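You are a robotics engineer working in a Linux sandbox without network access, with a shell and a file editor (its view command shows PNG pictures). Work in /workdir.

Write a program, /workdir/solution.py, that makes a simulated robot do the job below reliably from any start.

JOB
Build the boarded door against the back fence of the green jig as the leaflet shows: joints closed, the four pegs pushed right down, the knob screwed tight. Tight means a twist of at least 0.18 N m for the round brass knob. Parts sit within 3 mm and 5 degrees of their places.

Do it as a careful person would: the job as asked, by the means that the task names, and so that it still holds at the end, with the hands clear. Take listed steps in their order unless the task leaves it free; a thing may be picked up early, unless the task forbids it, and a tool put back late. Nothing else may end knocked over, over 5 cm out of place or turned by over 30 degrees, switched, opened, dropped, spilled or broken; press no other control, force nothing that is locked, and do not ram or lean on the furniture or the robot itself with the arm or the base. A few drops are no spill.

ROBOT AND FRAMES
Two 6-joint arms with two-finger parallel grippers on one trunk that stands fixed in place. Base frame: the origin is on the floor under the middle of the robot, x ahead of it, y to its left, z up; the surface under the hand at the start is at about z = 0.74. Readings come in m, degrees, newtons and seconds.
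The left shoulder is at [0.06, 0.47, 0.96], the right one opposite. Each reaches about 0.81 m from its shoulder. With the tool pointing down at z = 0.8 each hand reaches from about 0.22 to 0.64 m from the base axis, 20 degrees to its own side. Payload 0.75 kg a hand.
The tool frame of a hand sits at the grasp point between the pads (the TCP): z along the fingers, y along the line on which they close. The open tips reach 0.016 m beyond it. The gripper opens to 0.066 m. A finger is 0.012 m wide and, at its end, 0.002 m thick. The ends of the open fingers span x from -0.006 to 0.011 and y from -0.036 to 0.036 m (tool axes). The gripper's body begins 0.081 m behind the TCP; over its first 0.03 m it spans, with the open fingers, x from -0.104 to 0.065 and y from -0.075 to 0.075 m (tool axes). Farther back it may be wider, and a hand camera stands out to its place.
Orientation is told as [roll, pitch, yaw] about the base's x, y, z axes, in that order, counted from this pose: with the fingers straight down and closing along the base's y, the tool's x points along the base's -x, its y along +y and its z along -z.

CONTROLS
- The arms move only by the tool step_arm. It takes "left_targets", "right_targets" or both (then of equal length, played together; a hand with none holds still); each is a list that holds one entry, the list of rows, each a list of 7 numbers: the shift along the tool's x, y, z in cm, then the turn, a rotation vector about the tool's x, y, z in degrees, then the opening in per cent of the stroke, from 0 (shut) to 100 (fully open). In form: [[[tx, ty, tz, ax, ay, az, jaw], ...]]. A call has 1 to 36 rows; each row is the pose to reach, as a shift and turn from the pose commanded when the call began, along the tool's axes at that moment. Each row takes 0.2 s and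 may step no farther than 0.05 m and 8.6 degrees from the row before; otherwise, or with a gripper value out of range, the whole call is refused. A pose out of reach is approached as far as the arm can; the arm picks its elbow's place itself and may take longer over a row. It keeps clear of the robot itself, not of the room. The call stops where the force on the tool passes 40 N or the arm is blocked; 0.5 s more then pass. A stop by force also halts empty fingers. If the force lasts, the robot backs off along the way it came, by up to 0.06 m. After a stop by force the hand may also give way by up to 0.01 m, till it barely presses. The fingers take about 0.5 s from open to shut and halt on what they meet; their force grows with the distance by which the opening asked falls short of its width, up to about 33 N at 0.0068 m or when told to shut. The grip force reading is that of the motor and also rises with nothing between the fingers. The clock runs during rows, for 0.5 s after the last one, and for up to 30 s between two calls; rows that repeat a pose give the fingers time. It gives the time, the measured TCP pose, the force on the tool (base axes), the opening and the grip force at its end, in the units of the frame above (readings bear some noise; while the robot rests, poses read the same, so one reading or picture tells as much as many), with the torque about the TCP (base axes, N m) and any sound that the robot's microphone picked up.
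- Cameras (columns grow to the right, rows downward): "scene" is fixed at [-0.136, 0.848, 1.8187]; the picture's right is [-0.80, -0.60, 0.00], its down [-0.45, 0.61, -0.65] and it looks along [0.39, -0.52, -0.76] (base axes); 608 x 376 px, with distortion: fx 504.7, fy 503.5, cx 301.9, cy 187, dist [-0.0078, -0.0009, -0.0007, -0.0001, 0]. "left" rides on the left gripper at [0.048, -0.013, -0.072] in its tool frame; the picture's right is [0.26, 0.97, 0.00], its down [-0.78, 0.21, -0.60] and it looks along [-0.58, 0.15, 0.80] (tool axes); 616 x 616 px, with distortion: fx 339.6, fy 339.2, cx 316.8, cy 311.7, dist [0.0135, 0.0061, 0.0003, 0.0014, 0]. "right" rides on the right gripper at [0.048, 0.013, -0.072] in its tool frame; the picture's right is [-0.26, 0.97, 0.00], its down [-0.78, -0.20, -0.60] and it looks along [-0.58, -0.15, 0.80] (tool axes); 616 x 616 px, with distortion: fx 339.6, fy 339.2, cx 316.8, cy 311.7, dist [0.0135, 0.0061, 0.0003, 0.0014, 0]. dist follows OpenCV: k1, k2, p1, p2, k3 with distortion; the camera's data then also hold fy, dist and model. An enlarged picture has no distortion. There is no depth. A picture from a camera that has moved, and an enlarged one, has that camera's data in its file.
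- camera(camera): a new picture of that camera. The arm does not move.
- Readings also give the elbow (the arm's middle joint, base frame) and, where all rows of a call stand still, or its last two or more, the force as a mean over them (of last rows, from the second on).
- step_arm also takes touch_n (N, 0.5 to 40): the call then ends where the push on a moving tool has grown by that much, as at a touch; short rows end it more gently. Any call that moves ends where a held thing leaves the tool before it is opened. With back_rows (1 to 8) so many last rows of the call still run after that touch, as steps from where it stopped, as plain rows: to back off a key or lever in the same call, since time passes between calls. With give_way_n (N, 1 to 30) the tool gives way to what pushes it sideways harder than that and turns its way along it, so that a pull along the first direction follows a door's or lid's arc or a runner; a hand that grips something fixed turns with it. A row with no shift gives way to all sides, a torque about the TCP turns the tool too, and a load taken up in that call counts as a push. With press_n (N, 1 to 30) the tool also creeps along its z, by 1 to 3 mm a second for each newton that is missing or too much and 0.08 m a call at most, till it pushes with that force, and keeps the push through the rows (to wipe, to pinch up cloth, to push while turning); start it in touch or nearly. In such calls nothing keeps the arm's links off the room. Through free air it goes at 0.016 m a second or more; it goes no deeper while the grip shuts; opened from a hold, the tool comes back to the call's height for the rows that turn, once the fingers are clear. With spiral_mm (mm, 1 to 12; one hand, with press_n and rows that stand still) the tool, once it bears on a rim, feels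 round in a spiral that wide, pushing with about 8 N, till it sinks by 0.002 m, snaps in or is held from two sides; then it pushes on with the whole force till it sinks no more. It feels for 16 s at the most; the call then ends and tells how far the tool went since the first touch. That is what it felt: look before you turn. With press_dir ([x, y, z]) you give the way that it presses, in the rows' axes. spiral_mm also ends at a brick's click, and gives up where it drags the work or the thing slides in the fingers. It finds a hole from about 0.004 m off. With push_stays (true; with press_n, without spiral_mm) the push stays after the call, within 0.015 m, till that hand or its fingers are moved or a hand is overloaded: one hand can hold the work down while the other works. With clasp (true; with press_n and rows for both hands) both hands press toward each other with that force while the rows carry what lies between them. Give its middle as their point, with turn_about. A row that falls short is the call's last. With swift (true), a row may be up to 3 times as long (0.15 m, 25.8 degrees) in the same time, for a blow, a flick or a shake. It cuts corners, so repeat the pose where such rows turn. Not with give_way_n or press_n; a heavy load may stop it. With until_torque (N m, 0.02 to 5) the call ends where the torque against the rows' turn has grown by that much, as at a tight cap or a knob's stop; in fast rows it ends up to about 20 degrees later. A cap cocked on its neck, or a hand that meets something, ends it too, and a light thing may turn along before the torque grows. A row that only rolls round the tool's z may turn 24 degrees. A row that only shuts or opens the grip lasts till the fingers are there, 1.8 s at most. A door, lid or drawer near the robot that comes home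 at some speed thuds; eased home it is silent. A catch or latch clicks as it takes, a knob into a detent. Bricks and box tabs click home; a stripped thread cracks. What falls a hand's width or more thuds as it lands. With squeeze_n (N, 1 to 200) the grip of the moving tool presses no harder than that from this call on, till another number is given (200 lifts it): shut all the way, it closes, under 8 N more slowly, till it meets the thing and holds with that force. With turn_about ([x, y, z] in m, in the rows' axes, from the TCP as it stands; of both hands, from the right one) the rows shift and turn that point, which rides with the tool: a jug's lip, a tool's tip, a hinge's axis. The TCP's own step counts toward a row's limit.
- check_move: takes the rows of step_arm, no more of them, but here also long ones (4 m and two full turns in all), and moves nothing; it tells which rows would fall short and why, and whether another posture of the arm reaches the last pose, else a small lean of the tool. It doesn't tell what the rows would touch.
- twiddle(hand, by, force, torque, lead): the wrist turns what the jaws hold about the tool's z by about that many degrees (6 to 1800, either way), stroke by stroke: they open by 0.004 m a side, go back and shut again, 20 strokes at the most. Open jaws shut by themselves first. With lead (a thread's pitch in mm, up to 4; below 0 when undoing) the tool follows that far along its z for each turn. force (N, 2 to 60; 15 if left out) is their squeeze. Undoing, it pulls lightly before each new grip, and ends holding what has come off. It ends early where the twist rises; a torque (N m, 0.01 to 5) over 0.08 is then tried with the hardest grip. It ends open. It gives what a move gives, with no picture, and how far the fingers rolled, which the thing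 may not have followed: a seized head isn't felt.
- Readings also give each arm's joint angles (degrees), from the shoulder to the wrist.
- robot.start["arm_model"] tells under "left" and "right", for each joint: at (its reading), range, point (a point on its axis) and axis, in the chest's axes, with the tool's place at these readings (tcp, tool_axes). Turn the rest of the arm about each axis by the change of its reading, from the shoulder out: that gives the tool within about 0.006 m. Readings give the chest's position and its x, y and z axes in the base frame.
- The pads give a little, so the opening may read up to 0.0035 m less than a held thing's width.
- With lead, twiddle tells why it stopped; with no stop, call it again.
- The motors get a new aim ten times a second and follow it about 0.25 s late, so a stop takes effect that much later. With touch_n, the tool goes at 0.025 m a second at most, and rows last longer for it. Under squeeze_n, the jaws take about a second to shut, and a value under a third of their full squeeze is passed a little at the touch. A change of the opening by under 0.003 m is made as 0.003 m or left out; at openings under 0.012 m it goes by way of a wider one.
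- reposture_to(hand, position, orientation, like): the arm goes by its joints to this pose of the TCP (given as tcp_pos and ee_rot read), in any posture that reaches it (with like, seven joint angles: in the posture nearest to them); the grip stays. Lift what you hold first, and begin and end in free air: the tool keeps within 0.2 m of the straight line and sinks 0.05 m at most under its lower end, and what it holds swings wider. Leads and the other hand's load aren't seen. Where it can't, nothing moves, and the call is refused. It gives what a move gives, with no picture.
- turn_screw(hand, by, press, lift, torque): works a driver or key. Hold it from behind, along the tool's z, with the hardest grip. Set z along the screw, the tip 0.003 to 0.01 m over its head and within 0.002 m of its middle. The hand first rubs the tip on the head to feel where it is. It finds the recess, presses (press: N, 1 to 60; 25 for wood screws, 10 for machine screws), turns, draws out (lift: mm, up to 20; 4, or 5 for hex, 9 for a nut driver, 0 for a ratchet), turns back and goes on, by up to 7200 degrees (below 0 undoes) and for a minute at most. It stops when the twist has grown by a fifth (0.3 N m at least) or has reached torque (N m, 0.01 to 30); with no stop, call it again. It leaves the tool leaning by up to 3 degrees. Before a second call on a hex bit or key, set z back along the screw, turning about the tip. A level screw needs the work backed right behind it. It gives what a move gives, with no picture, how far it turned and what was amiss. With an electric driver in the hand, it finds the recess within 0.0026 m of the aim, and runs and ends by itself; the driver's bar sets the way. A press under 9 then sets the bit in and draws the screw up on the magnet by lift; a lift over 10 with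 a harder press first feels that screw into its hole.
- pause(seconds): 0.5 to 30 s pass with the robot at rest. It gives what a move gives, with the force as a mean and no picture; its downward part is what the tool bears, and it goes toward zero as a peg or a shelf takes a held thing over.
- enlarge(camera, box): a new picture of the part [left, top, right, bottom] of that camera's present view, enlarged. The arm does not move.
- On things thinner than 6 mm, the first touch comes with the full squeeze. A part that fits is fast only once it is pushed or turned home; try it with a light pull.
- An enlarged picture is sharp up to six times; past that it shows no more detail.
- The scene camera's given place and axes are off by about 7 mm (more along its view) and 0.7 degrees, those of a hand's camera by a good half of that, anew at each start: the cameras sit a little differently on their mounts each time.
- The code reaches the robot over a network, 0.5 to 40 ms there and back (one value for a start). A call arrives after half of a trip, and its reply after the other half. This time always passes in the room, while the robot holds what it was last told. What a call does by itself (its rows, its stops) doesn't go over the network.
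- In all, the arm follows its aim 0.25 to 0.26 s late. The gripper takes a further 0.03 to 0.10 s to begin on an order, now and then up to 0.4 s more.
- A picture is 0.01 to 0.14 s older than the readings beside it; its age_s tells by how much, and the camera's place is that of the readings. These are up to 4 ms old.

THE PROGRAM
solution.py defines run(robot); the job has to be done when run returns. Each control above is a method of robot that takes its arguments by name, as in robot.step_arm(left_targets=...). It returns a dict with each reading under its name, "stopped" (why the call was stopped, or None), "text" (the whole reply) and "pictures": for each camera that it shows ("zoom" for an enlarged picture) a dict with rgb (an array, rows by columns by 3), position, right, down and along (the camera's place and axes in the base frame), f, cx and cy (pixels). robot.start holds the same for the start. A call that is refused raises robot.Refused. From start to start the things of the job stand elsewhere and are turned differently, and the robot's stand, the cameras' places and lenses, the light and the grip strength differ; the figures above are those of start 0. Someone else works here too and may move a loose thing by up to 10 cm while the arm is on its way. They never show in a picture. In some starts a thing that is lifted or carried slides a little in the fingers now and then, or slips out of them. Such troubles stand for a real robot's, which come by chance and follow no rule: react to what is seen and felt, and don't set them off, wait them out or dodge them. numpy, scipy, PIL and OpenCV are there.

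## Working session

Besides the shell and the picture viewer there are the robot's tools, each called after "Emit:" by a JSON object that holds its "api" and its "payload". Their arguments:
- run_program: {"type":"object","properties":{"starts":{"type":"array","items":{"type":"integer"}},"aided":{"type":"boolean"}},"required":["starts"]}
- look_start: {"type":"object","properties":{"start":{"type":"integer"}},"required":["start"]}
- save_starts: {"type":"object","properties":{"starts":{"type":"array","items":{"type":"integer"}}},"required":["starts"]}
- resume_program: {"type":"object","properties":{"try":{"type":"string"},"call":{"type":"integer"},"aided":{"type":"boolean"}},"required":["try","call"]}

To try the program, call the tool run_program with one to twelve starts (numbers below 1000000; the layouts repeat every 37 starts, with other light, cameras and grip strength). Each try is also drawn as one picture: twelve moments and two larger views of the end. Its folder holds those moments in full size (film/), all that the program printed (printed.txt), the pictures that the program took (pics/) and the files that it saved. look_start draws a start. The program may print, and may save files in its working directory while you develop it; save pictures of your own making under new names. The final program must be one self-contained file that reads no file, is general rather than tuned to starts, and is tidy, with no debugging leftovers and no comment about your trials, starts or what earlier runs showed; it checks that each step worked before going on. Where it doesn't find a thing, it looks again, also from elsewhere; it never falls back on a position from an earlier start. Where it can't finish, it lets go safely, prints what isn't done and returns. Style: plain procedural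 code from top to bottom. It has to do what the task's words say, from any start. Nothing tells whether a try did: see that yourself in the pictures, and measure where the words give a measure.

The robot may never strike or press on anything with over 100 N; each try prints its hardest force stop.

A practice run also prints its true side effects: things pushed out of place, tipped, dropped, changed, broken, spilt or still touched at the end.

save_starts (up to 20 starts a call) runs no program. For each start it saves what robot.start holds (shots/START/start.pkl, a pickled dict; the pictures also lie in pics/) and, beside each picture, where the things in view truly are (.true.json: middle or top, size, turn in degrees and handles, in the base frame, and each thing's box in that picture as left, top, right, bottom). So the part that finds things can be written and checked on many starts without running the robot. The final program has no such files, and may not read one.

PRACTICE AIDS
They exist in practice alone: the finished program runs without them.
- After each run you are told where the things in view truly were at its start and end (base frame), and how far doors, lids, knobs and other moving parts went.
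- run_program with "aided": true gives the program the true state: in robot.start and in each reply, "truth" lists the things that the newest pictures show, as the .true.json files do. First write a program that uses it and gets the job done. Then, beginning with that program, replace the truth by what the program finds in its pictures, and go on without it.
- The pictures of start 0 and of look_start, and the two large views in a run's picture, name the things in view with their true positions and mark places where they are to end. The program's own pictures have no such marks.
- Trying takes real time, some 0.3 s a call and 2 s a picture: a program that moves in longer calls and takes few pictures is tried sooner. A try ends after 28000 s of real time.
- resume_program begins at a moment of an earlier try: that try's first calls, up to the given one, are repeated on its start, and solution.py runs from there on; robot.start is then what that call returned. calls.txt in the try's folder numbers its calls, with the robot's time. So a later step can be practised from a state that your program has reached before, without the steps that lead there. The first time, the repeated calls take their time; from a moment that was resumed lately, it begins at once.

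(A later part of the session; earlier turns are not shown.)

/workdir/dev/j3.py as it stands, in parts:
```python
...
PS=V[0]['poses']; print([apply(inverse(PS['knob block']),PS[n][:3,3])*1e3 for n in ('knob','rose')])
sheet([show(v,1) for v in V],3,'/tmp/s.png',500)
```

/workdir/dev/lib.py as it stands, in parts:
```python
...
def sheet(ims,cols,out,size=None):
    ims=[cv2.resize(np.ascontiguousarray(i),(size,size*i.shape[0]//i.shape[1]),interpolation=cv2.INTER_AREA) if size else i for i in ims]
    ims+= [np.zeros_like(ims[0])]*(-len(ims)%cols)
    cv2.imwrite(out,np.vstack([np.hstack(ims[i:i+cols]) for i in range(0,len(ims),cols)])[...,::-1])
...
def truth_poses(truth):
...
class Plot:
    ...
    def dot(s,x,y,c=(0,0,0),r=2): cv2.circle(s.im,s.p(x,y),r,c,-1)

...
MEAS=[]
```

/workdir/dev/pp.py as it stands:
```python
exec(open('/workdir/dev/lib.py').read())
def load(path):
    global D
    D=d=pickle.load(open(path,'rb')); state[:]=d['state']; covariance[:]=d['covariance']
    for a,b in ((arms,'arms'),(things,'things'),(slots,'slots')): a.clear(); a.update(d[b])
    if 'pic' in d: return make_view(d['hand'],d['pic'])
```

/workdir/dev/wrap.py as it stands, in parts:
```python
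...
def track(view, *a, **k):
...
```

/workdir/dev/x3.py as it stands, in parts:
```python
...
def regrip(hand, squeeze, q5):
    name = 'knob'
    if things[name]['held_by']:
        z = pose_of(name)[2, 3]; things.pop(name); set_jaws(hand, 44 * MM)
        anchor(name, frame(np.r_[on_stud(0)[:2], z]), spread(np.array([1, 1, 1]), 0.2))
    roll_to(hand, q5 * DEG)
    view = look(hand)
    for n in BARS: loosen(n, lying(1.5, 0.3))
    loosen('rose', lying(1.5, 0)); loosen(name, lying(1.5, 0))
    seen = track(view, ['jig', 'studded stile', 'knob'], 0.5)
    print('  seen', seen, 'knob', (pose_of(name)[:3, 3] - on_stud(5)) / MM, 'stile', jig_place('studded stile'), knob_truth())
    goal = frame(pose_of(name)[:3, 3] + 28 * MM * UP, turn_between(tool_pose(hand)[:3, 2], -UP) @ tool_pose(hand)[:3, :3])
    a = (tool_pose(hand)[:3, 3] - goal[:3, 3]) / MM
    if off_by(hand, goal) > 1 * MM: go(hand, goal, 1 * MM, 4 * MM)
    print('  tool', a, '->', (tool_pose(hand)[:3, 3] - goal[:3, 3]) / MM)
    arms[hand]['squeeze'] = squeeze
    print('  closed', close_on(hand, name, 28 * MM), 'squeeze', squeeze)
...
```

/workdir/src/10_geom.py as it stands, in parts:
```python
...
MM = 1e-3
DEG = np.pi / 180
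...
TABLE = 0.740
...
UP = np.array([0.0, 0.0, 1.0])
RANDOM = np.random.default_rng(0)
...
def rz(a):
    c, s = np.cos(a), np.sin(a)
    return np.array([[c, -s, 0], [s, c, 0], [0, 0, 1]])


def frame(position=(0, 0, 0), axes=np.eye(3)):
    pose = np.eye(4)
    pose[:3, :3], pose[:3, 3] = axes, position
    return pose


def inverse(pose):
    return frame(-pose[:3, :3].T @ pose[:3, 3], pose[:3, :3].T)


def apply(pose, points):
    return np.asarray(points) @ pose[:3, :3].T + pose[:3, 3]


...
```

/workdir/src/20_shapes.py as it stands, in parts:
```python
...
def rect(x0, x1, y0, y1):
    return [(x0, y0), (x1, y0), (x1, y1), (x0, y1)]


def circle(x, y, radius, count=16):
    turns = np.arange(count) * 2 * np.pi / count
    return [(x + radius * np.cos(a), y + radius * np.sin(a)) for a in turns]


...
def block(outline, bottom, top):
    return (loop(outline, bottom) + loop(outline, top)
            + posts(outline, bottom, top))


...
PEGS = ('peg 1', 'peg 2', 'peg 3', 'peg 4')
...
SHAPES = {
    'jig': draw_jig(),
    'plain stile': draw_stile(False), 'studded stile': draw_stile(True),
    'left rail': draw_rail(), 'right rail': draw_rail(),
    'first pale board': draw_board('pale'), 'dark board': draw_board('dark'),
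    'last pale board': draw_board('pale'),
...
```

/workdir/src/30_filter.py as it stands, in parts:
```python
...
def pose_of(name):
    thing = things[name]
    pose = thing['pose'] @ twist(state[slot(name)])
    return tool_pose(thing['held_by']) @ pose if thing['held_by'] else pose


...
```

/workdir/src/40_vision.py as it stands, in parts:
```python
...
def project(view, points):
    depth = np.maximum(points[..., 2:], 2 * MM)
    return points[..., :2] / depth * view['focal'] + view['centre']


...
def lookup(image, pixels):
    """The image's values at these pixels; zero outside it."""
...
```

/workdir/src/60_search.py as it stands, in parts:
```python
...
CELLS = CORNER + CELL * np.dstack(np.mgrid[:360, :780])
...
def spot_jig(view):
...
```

```bash
cd /workdir; export OMP_NUM_THREADS=1; cat > dev/c1.py <<'E'
exec(open('/workdir/dev/pp.py').read())
for k in map(int,sys.argv[1:]):
    d=glob.glob(f'runs/02[45]_start{k}')[0]; V=[]; TR={}
    fs=sorted(glob.glob(d+'/look*.pkl'))
    for f in fs:
        try: s=pickle.load(open(f,'rb'))
        except Exception: continue
        for t in s['seen'] or []: TR[(t['name'],tuple(t['centre']))]=t
    for f in fs[:12]:
        v=load(f)
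        if 'jig' not in things: spot_jig(v)
        else: track(v,['jig'])
        V.append(dict({a:v[a] for a in ('hand','camera','focal','centre')},rgb=v['rgb'].clip(0,255).round().astype(np.uint8),clear=v['clear'].astype(np.uint8)))
    pickle.dump(dict(views=V,truth=list(TR.values()),jig=pose_of('jig')),open(f'/tmp/sv{k}.pkl','wb'))
    print(k,len(fs),pose_of('jig')[:2,3]*1e3,len(TR),' '.join(m[2:6] for m in MEAS)); MEAS.clear()
E
(python3 dev/c1.py 0 1 2 3 4 5 6 7 8 9 > /tmp/a.txt &  python3 dev/c1.py 10 11 12 13 14 15 16 17 18 19 > /tmp/b.txt; wait); cat /tmp/a.txt /tmp/b.txt
cat > dev/c2.py <<'E'
exec(open('/workdir/dev/lib.py').read())
ims=[]
for k in map(int,sys.argv[1:]):
    d=pickle.load(open(f'/tmp/sv{k}.pkl','rb')); cells=np.dstack([CELLS,np.full(CELLS.shape[:2],TABLE+.018)]); best=np.zeros(CELLS.shape[:2]); im=np.zeros((*best.shape,3),np.uint8)
    for v in d['views']:
        seen=apply(inverse(v['camera']),cells); px=project(v,seen); st=(v['camera'][2,3]-cells[...,2])/np.linalg.norm(seen,axis=-1)*(lookup(v['clear'].astype(np.float32),px)>.99)*(seen[...,2]>.03)
        m=st>best; best[m]=st[m]; im[m]=lookup(v['rgb'],px)[m]
    im=np.ascontiguousarray(im[::-1,::-1]); cv2.putText(im,str(k),(5,25),0,.8,(255,255,0),2); ims.append(im)
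sheet(ims,3,'/tmp/s.png',620)
E
python3 dev/c2.py 1 2 3 4 5 6 7 9 10 11 12 13 14 18 19
```

```text
0 18 [594.4   76.45] 19 0.91 0.91 0.99 0.83 0.90 0.91 0.80 0.96 0.97 0.87 0.59 0.80
1 21 [593.21 -19.89] 18 0.99 0.91 0.84 0.93 0.84 0.93 0.95 0.96 0.91 0.96 0.81 0.87
2 16 [545.16 -25.23] 18 0.99 0.79 0.92 0.90 0.86 0.98 0.97 0.98 0.90 0.94 0.95
3 13 [546.96 126.93] 19 0.98 0.97 0.87 0.91 0.73 0.87 0.92 0.97 0.98 0.90 0.99 0.87
4 21 [546.31  78.11] 21 0.97 0.92 0.82 0.91 0.92 0.97 0.74 0.98 0.79 0.95 0.82 0.82
5 21 [549.78 125.86] 19 0.97 0.97 0.80 0.97 0.98 0.77 0.90 0.97 0.92 0.93 0.81 0.91
6 14 [546.49 -74.27] 18 0.84 0.99 0.98 0.91 0.98 0.93 0.93 0.98 0.81 0.87 0.97
7 21 [597.36  81.37] 21 0.95 0.91 0.95 0.85 1.00 0.93 0.79 0.97 0.97 0.84 0.89 0.82
8 21 [547.86  25.42] 21 0.94 0.73 0.87 0.97 0.77 0.93 0.98 0.92 0.97 0.92 0.82 0.78
9 13 [590.1  -25.24] 20 0.98 0.80 0.92 0.98 0.96 0.97 0.95 0.97 0.97 0.93 0.92 0.97
10 21 [644.59  26.  ] 19 0.91 0.91 0.87 0.99 0.72 0.96 0.98 0.98 0.98 0.98 0.98 0.98
11 21 [499.07  72.69] 19 0.98 0.94 0.83 0.94 0.95 0.90 0.73 0.99 0.98 0.78 0.76 0.82
12 21 [604.29 -21.05] 19 0.99 0.92 0.93 0.85 0.79 1.00 0.93 0.99 0.98 0.82 0.88 0.80
13 13 [545.23 -22.16] 18 0.99 0.80 0.99 0.94 0.85 0.97 0.89 0.94 0.91 0.95 0.85 0.85
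14 21 [590.99 -27.96] 20 0.99 0.91 0.82 0.88 0.99 1.00 0.96 0.88 0.96 0.92 0.81 0.85
15 14 [591.94  22.71] 20 0.97 0.98 0.95 0.86 0.98 1.00 0.99 0.93 0.97 0.88 0.98 0.98
16 21 [644.82  29.69] 19 0.97 0.98 0.87 0.88 0.74 0.74 0.99 0.93 0.92 0.91 0.94 0.97
17 21 [594.04 -23.95] 20 0.99 0.78 0.90 0.81 0.70 0.89 0.92 0.81 0.98 0.97 0.98 0.97
18 21 [593.79 -23.64] 19 0.99 0.89 0.97 0.96 0.83 0.84 0.91 0.98 0.98 0.89 0.88 0.99
19 21 [546.11 -26.21] 20 0.99 0.98 0.95 0.88 1.00 1.00 0.89 0.85 0.98 0.94 0.97 0.97
```

View /tmp/s.png

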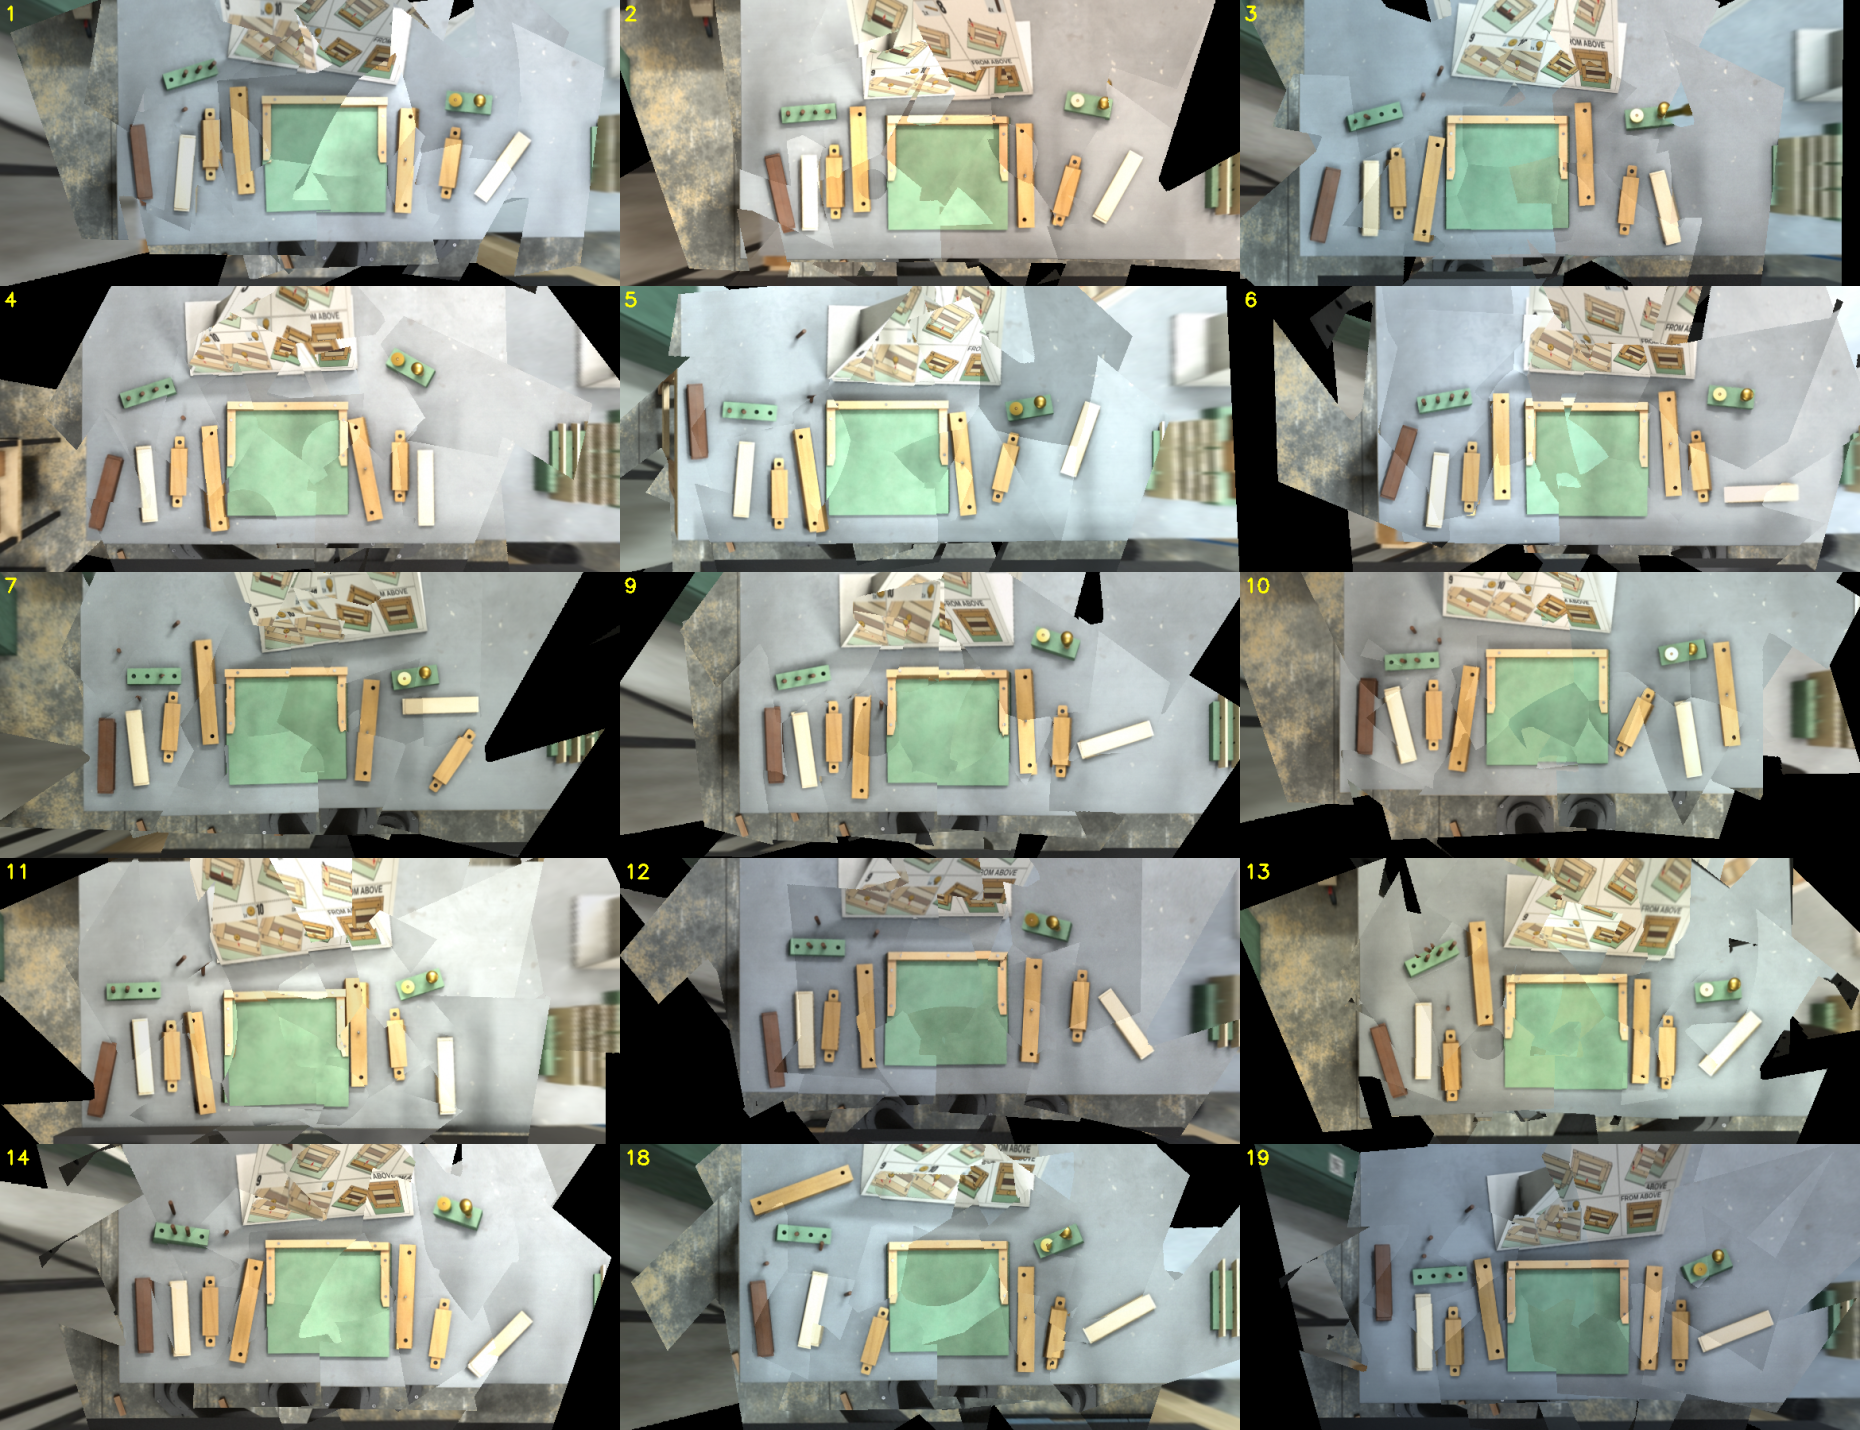

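```bash
cd /workdir; export OMP_NUM_THREADS=1; cat > dev/c3.py <<'E'
exec(open('/workdir/dev/lib.py').read())
COL=dict(table=(120,120,120),wood=(255,150,0),pale=(0,0,255),dark=(120,0,0),green=(0,180,0),peg=(255,0,255),plate=(0,255,200))
P1=Plot(-.4,.7,-.3,1.0,.1,.1,800,800); P2=Plot(-2.2,1.0,-.3,1.3,.2,.1,800,800)
rows=[]
for k in range(20):
    d=pickle.load(open(f'/tmp/sv{k}.pkl','rb')); TP=truth_poses(d['truth']); J=d['jig']
    for v in d['views']:
        clear=v['clear'].astype(np.float32); rgb=cv2.GaussianBlur(v['rgb'].astype(np.float32),(0,0),.7)
        def at(P):
            s=apply(inverse(v['camera']),P); px=project(v,s); ok=(lookup(clear,px)>.99)&(s[:,2]>.05)&((v['camera'][2,3]-P[:,2])/np.linalg.norm(s,axis=1)>.5)
            return lookup(rgb,px)[ok]
        g=np.array([(x,y,-.012) for x in np.arange(-.3,.1,.02) for y in np.arange(-.5,.5,.02) if abs(y)>.17]); t=at(apply(J,g))
        if len(t)<40: continue
        T=np.median(t,0)
        S=[('plate',at(apply(J,np.c_[RANDOM.uniform(-.25,-.02,8),RANDOM.uniform(-.11,.11,8),np.zeros(8)])))]
        for n,p in TP.items():
            sh=SHAPES[n]; z=sh['size']
            if n in('rose','knob'): continue
            if n in PEGS: S.append(('peg',at(apply(p,[(0,0,.02),(0,0,.026)])))); continue
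            loc=np.c_[RANDOM.uniform(-.05,.05,4),RANDOM.uniform(-.012,.012,4),np.full(4,z[2])]
            if 'block' in n: loc[:,1]=RANDOM.choice([-.014,.014],4); loc[:,0]*=(.1 if 'knob' in n else 1)
            S.append((sh['colour'],at(apply(p,loc))))
        g=g[RANDOM.integers(len(g),size=30)]; G=apply(J,g); far=np.array([min(np.linalg.norm(np.maximum(np.abs(apply(inverse(p),x)[:2])-SHAPES[n]['size'][:2]/2,0)) for n,p in TP.items())>.03 for x in G])
        S.append(('table',at(G[far])))
        for c,vals in S:
            for x in vals: rows.append((c,k,x,T))
pickle.dump(rows,open('/tmp/rows.pkl','wb'))
for i in RANDOM.permutation(len(rows)):
    c,k,x,T=rows[i]; l=np.log((x+3)/(T+3)); P1.dot(l[0]-l[1],l[1]-l[2],COL[c],1); P2.dot(l.mean(),l[0]-l[2],COL[c],1)
sheet([P1.im,P2.im],2,'/tmp/s.png')
print(np.percentile([r[3] for r in rows],[0,5,50,95,100],axis=0))
E
python3 dev/c3.py
```

```text
[[101.   114.79  97.45]
 [126.35 134.33 123.2 ]
 [166.8  174.57 158.05]
 [211.65 213.09 203.26]
 [237.4  241.7  229.94]]
```

View /tmp/s.png

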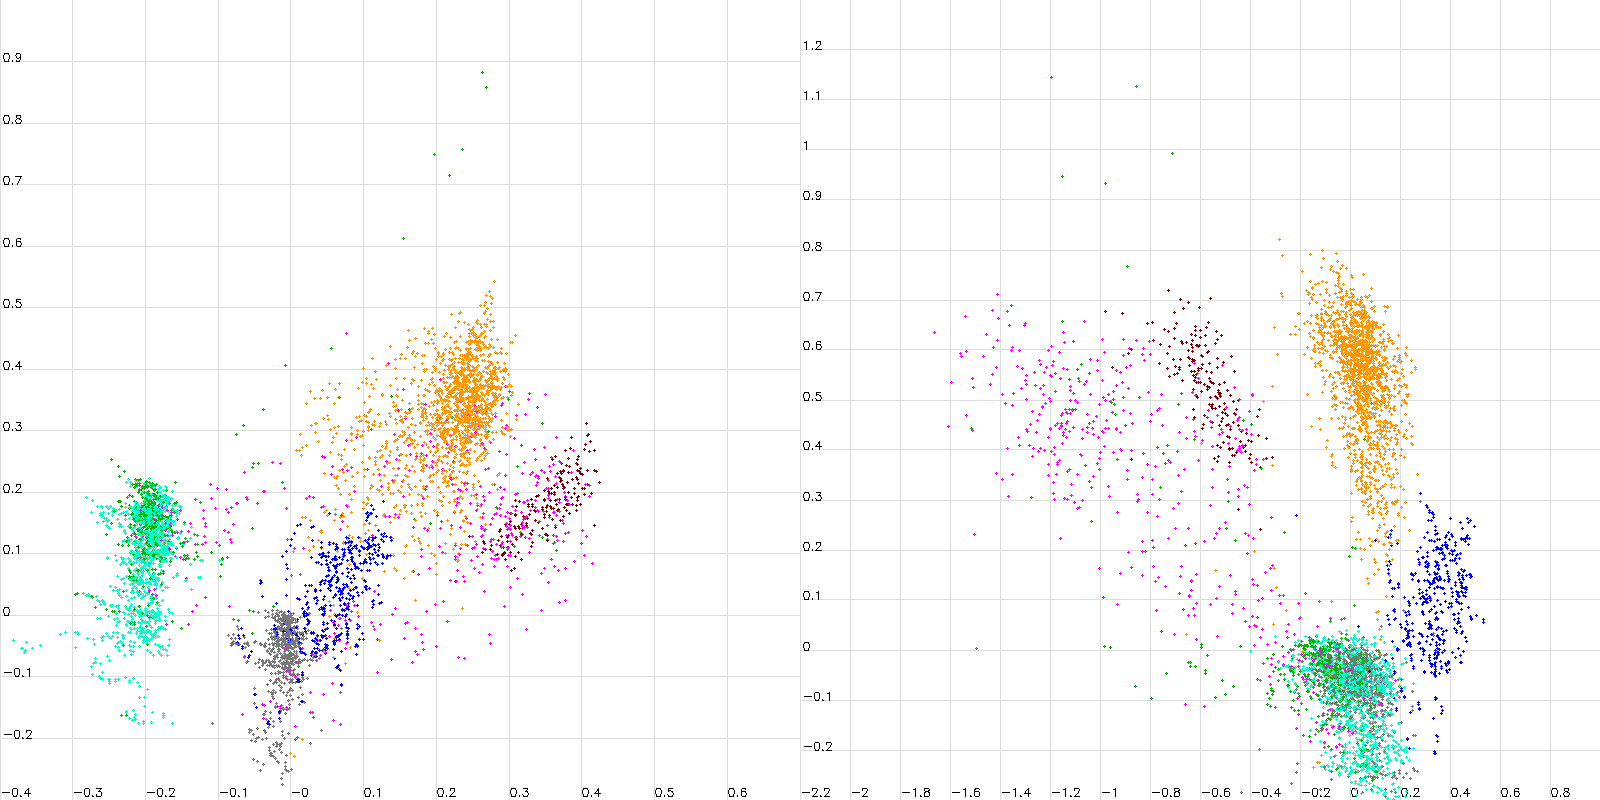

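```bash
cd /workdir; export OMP_NUM_THREADS=1; cat > dev/c4.py <<'E'
exec(open('/workdir/dev/pp.py').read())
ims=[]
for k in map(int,sys.argv[1:]):
    d=glob.glob(f'runs/02[45]_start{k}')[0]; tg=pickle.load(open(d+'/tags.pkl','rb'))
    for n,name,s in tg['tags']:
        if 'rail' not in name: continue
        v=load(f'{d}/look{n:04d}.pkl'); track(v,['jig']); ok=track(v,[name]); C=inverse(v['camera'])@pose_of(name)
        X,Z=np.meshgrid(np.arange(-70,70,.35),np.arange(26,-6,-.25)); P=np.dstack([X,np.full(X.shape,20*s),Z])*MM
        im=np.ascontiguousarray(lookup(v['rgb'],project(v,apply(C,P))).clip(0,255).astype(np.uint8)); e=inverse(C)[:3,3]
        cv2.putText(im,'%d %s %d %s el%.0f d%.0f'%(k,name[0],s,MEAS[-1][3:7],np.degrees(np.arctan2(e[2]-.01,abs(e[1])-.02)),np.linalg.norm(e)*1e3),(3,14),0,.45,(0,0,255),1); ims.append(im)
sheet(ims,4,'/tmp/s.png')
E
python3 dev/c4.py 1 4 5 7 8 10 11 12 14 16 17 18 19
```

```text
(no output)
```

View /tmp/s.png

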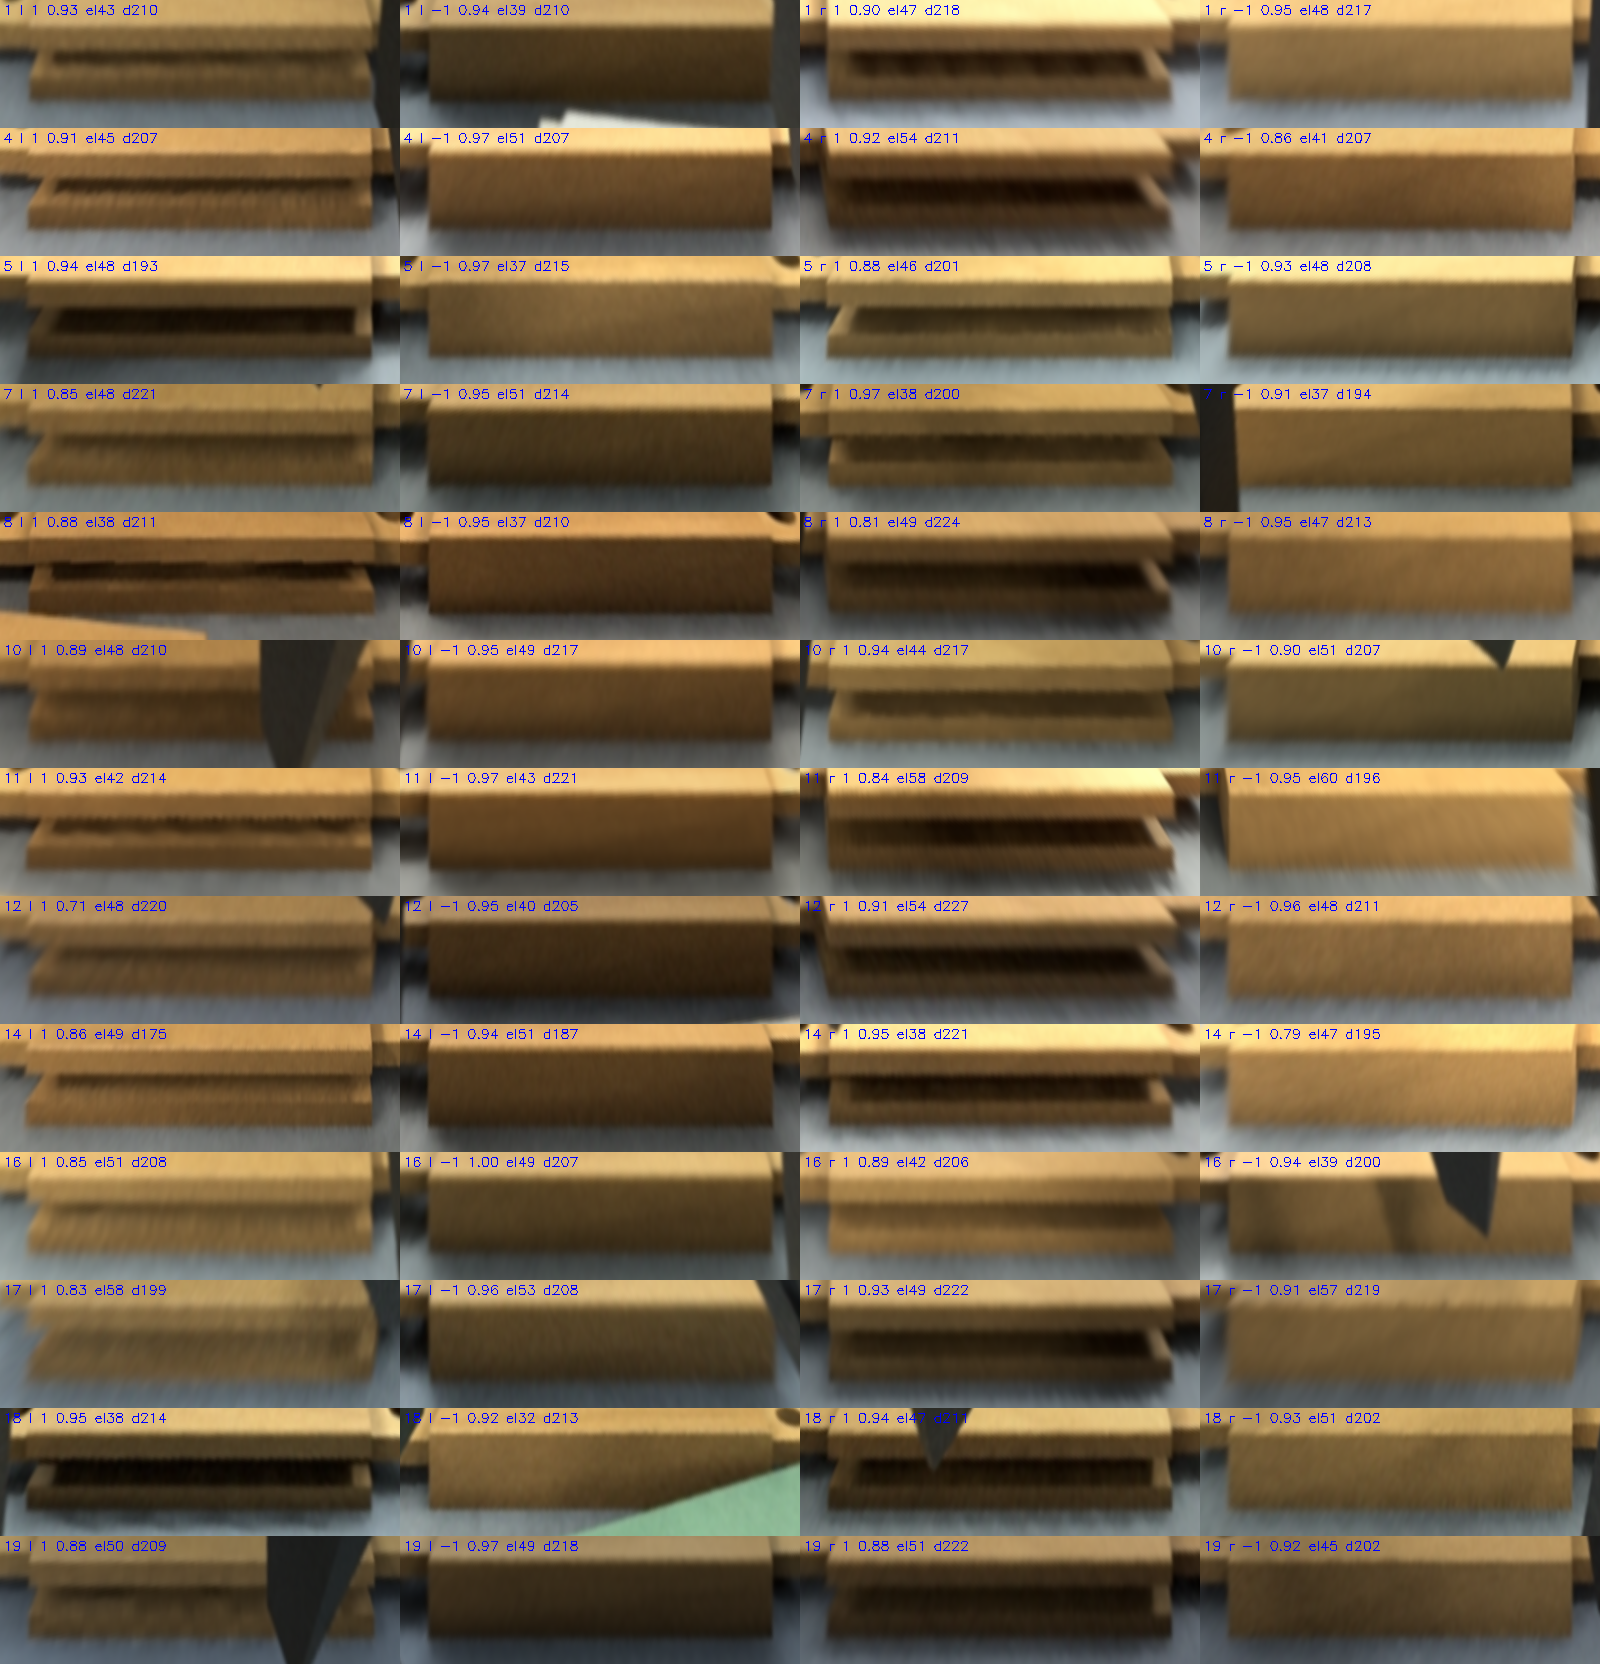

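```bash
cd /workdir; export OMP_NUM_THREADS=1; cat > dev/c5.py <<'E'
exec(open('/workdir/dev/pp.py').read())
ims=[]
def crop(v,c,r,lab):
    C=inverse(v['camera']); s=apply(C,c); p=project(v,s); h=r/s[2]*v['focal'][0]
    g=np.linspace(h,-h,160); im=np.ascontiguousarray(lookup(v['rgb'],p+np.dstack(np.meshgrid(g,g))).clip(0,255).astype(np.uint8)); cv2.putText(im,lab,(3,14),0,.45,(255,0,0),1); return im
for k in map(int,sys.argv[1:]):
    d=glob.glob(f'runs/02[45]_start{k}')[0]; tg=pickle.load(open(d+'/tags.pkl','rb'))
    for n,name,c in tg['tags']:
        if 'rail' in name: continue
        v=load(f'{d}/look{n:04d}.pkl')
        if name=='peg': ims.append(crop(v,np.array(c),.035,str(k)))
        else:
            ims.append(crop(v,pose_of('knob block')[:3,3]+.025*UP,.065,str(k)))
    v=load(sorted(glob.glob(d+'/look*.pkl'))[9]); ims.append(crop(v,pose_of('jig')[:3,3]*0+truth_poses(tg['truth'])['studded stile'][:3,3]+.025*UP,.03,str(k)))
sheet(ims,10,'/tmp/s.png')
E
python3 dev/c5.py 1 4 5 7 8 10 11 12 14 16 17 18 19
```

```text
(no output)
```

View /tmp/s.png

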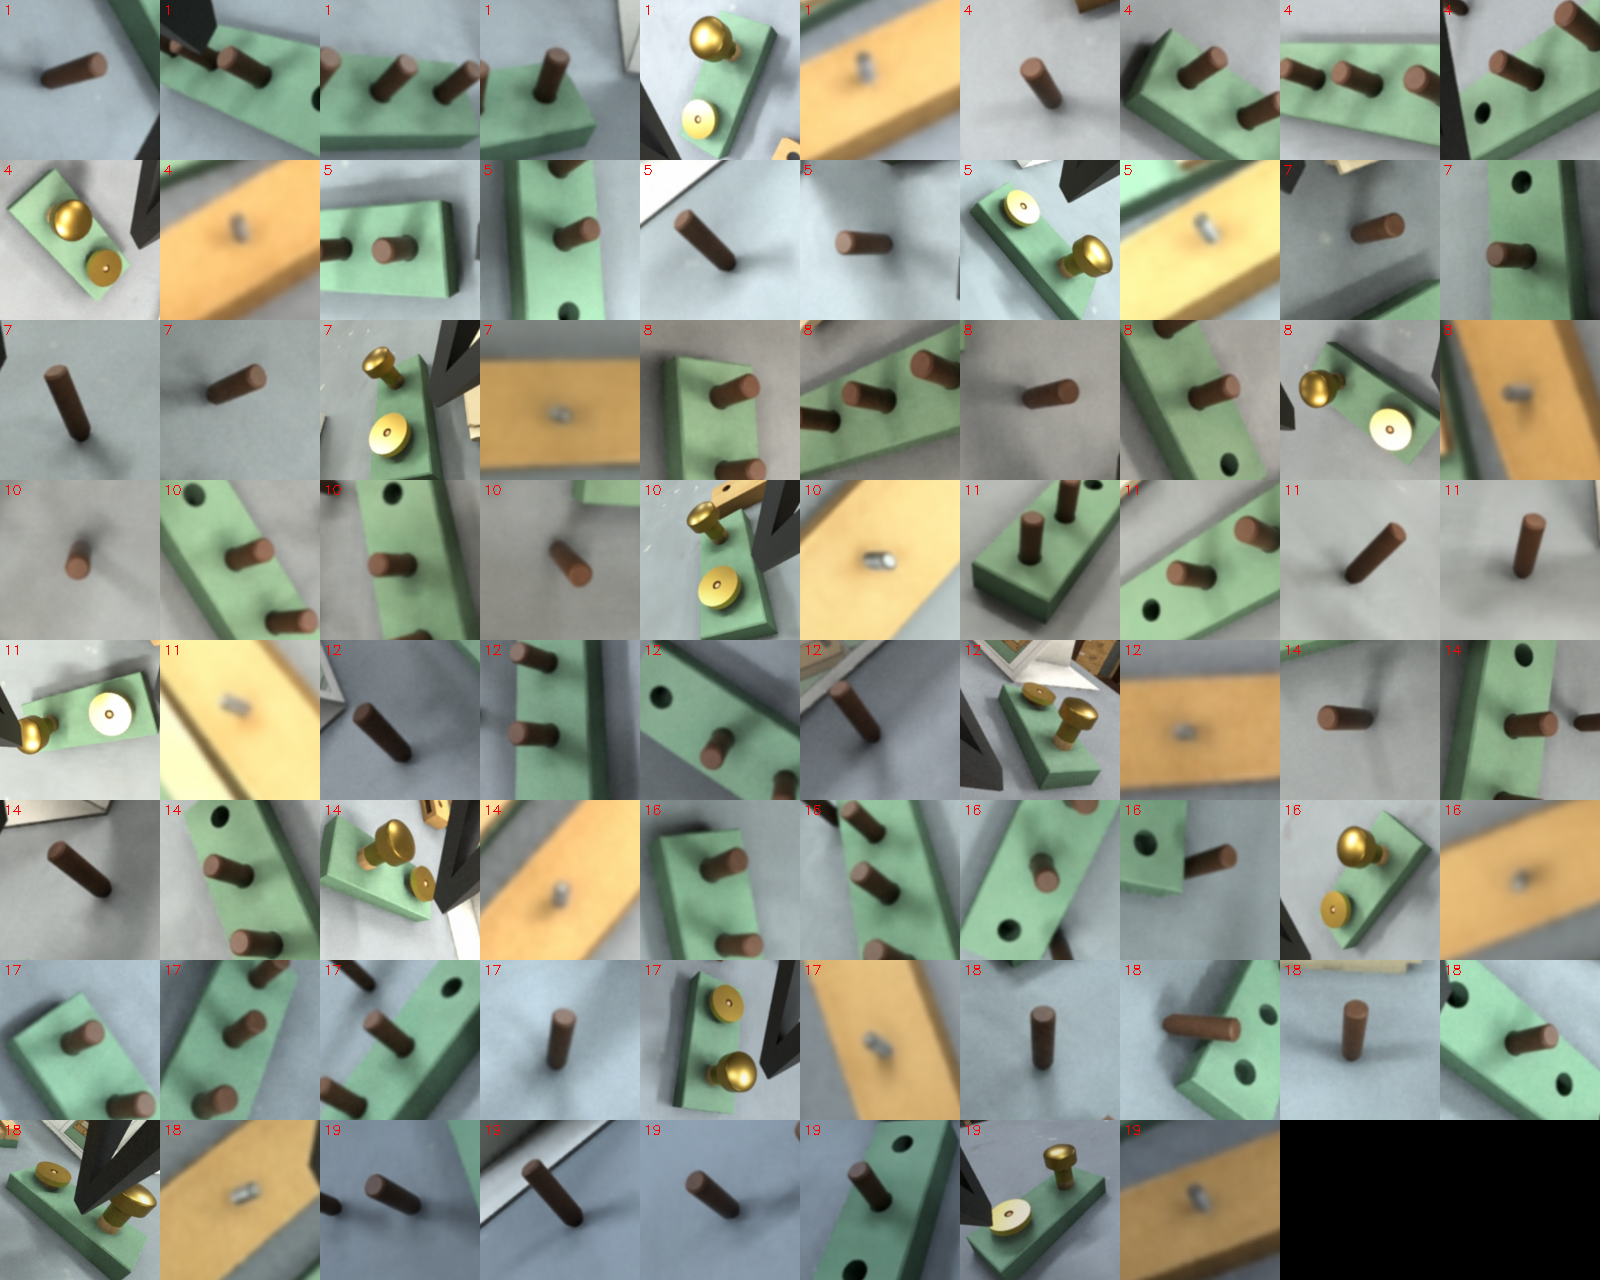

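```bash
cd /workdir; export OMP_NUM_THREADS=1; cat > dev/c6.py <<'E'
exec(open('/workdir/dev/lib.py').read())
ims=[]
for k in range(20):
    d=pickle.load(open(f'/tmp/sv{k}.pkl','rb')); L=[t for t in d['truth'] if t['name']=='leaflet']
    if not L: continue
    t=L[0]; print(k,(np.array(t['centre'])-d['jig'][:3,3])[:2]*1e3,t['yaw'],t['size'],t['tilt'],t['foot_top_z'],sep=' ') if k<8 else None
    if k in (5,12,19):
      for i in (1,4,10):
        v=d['views'][i]; im=np.ascontiguousarray(v['rgb']); T=frame([*t['centre'][:2],TABLE],rz(t['yaw']*DEG)); a,b,c=t['size']
        for p,q in block(rect(-a/2,a/2,-b/2,b/2),0,c):
            P=apply(inverse(v['camera'])@T,np.linspace(p,q,40)); 
            for u in project(v,P[P[:,2]>.03]): cv2.circle(im,tuple(u.round().astype(int).tolist()),1,(255,0,255),-1)
        ims.append(im[::-1,::-1])
sheet(ims,3,'/tmp/s.png',560)
E
python3 dev/c6.py
```

```text
0 [193.6   86.55] -85.0 [0.42, 0.193, 0.265] 0 [0.74, 1.005]
1 [190.79   5.89] -99.0 [0.42, 0.193, 0.265] 0 [0.74, 1.005]
2 [166.84   2.23] -87.0 [0.42, 0.193, 0.265] 0 [0.74, 1.005]
3 [197.04 -83.93] -96.0 [0.42, 0.193, 0.265] 0 [0.74, 1.005]
4 [195.69  36.89] -88.0 [0.42, 0.193, 0.265] 0 [0.74, 1.005]
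5 [161.22 -71.86] -92.0 [0.42, 0.193, 0.265] 0 [0.74, 1.005]
6 [191.51 -65.73] -94.0 [0.42, 0.193, 0.265] 0 [0.74, 1.005]
7 [ 184.64 -143.37] -83.0 [0.42, 0.193, 0.265] 0 [0.74, 1.005]
```

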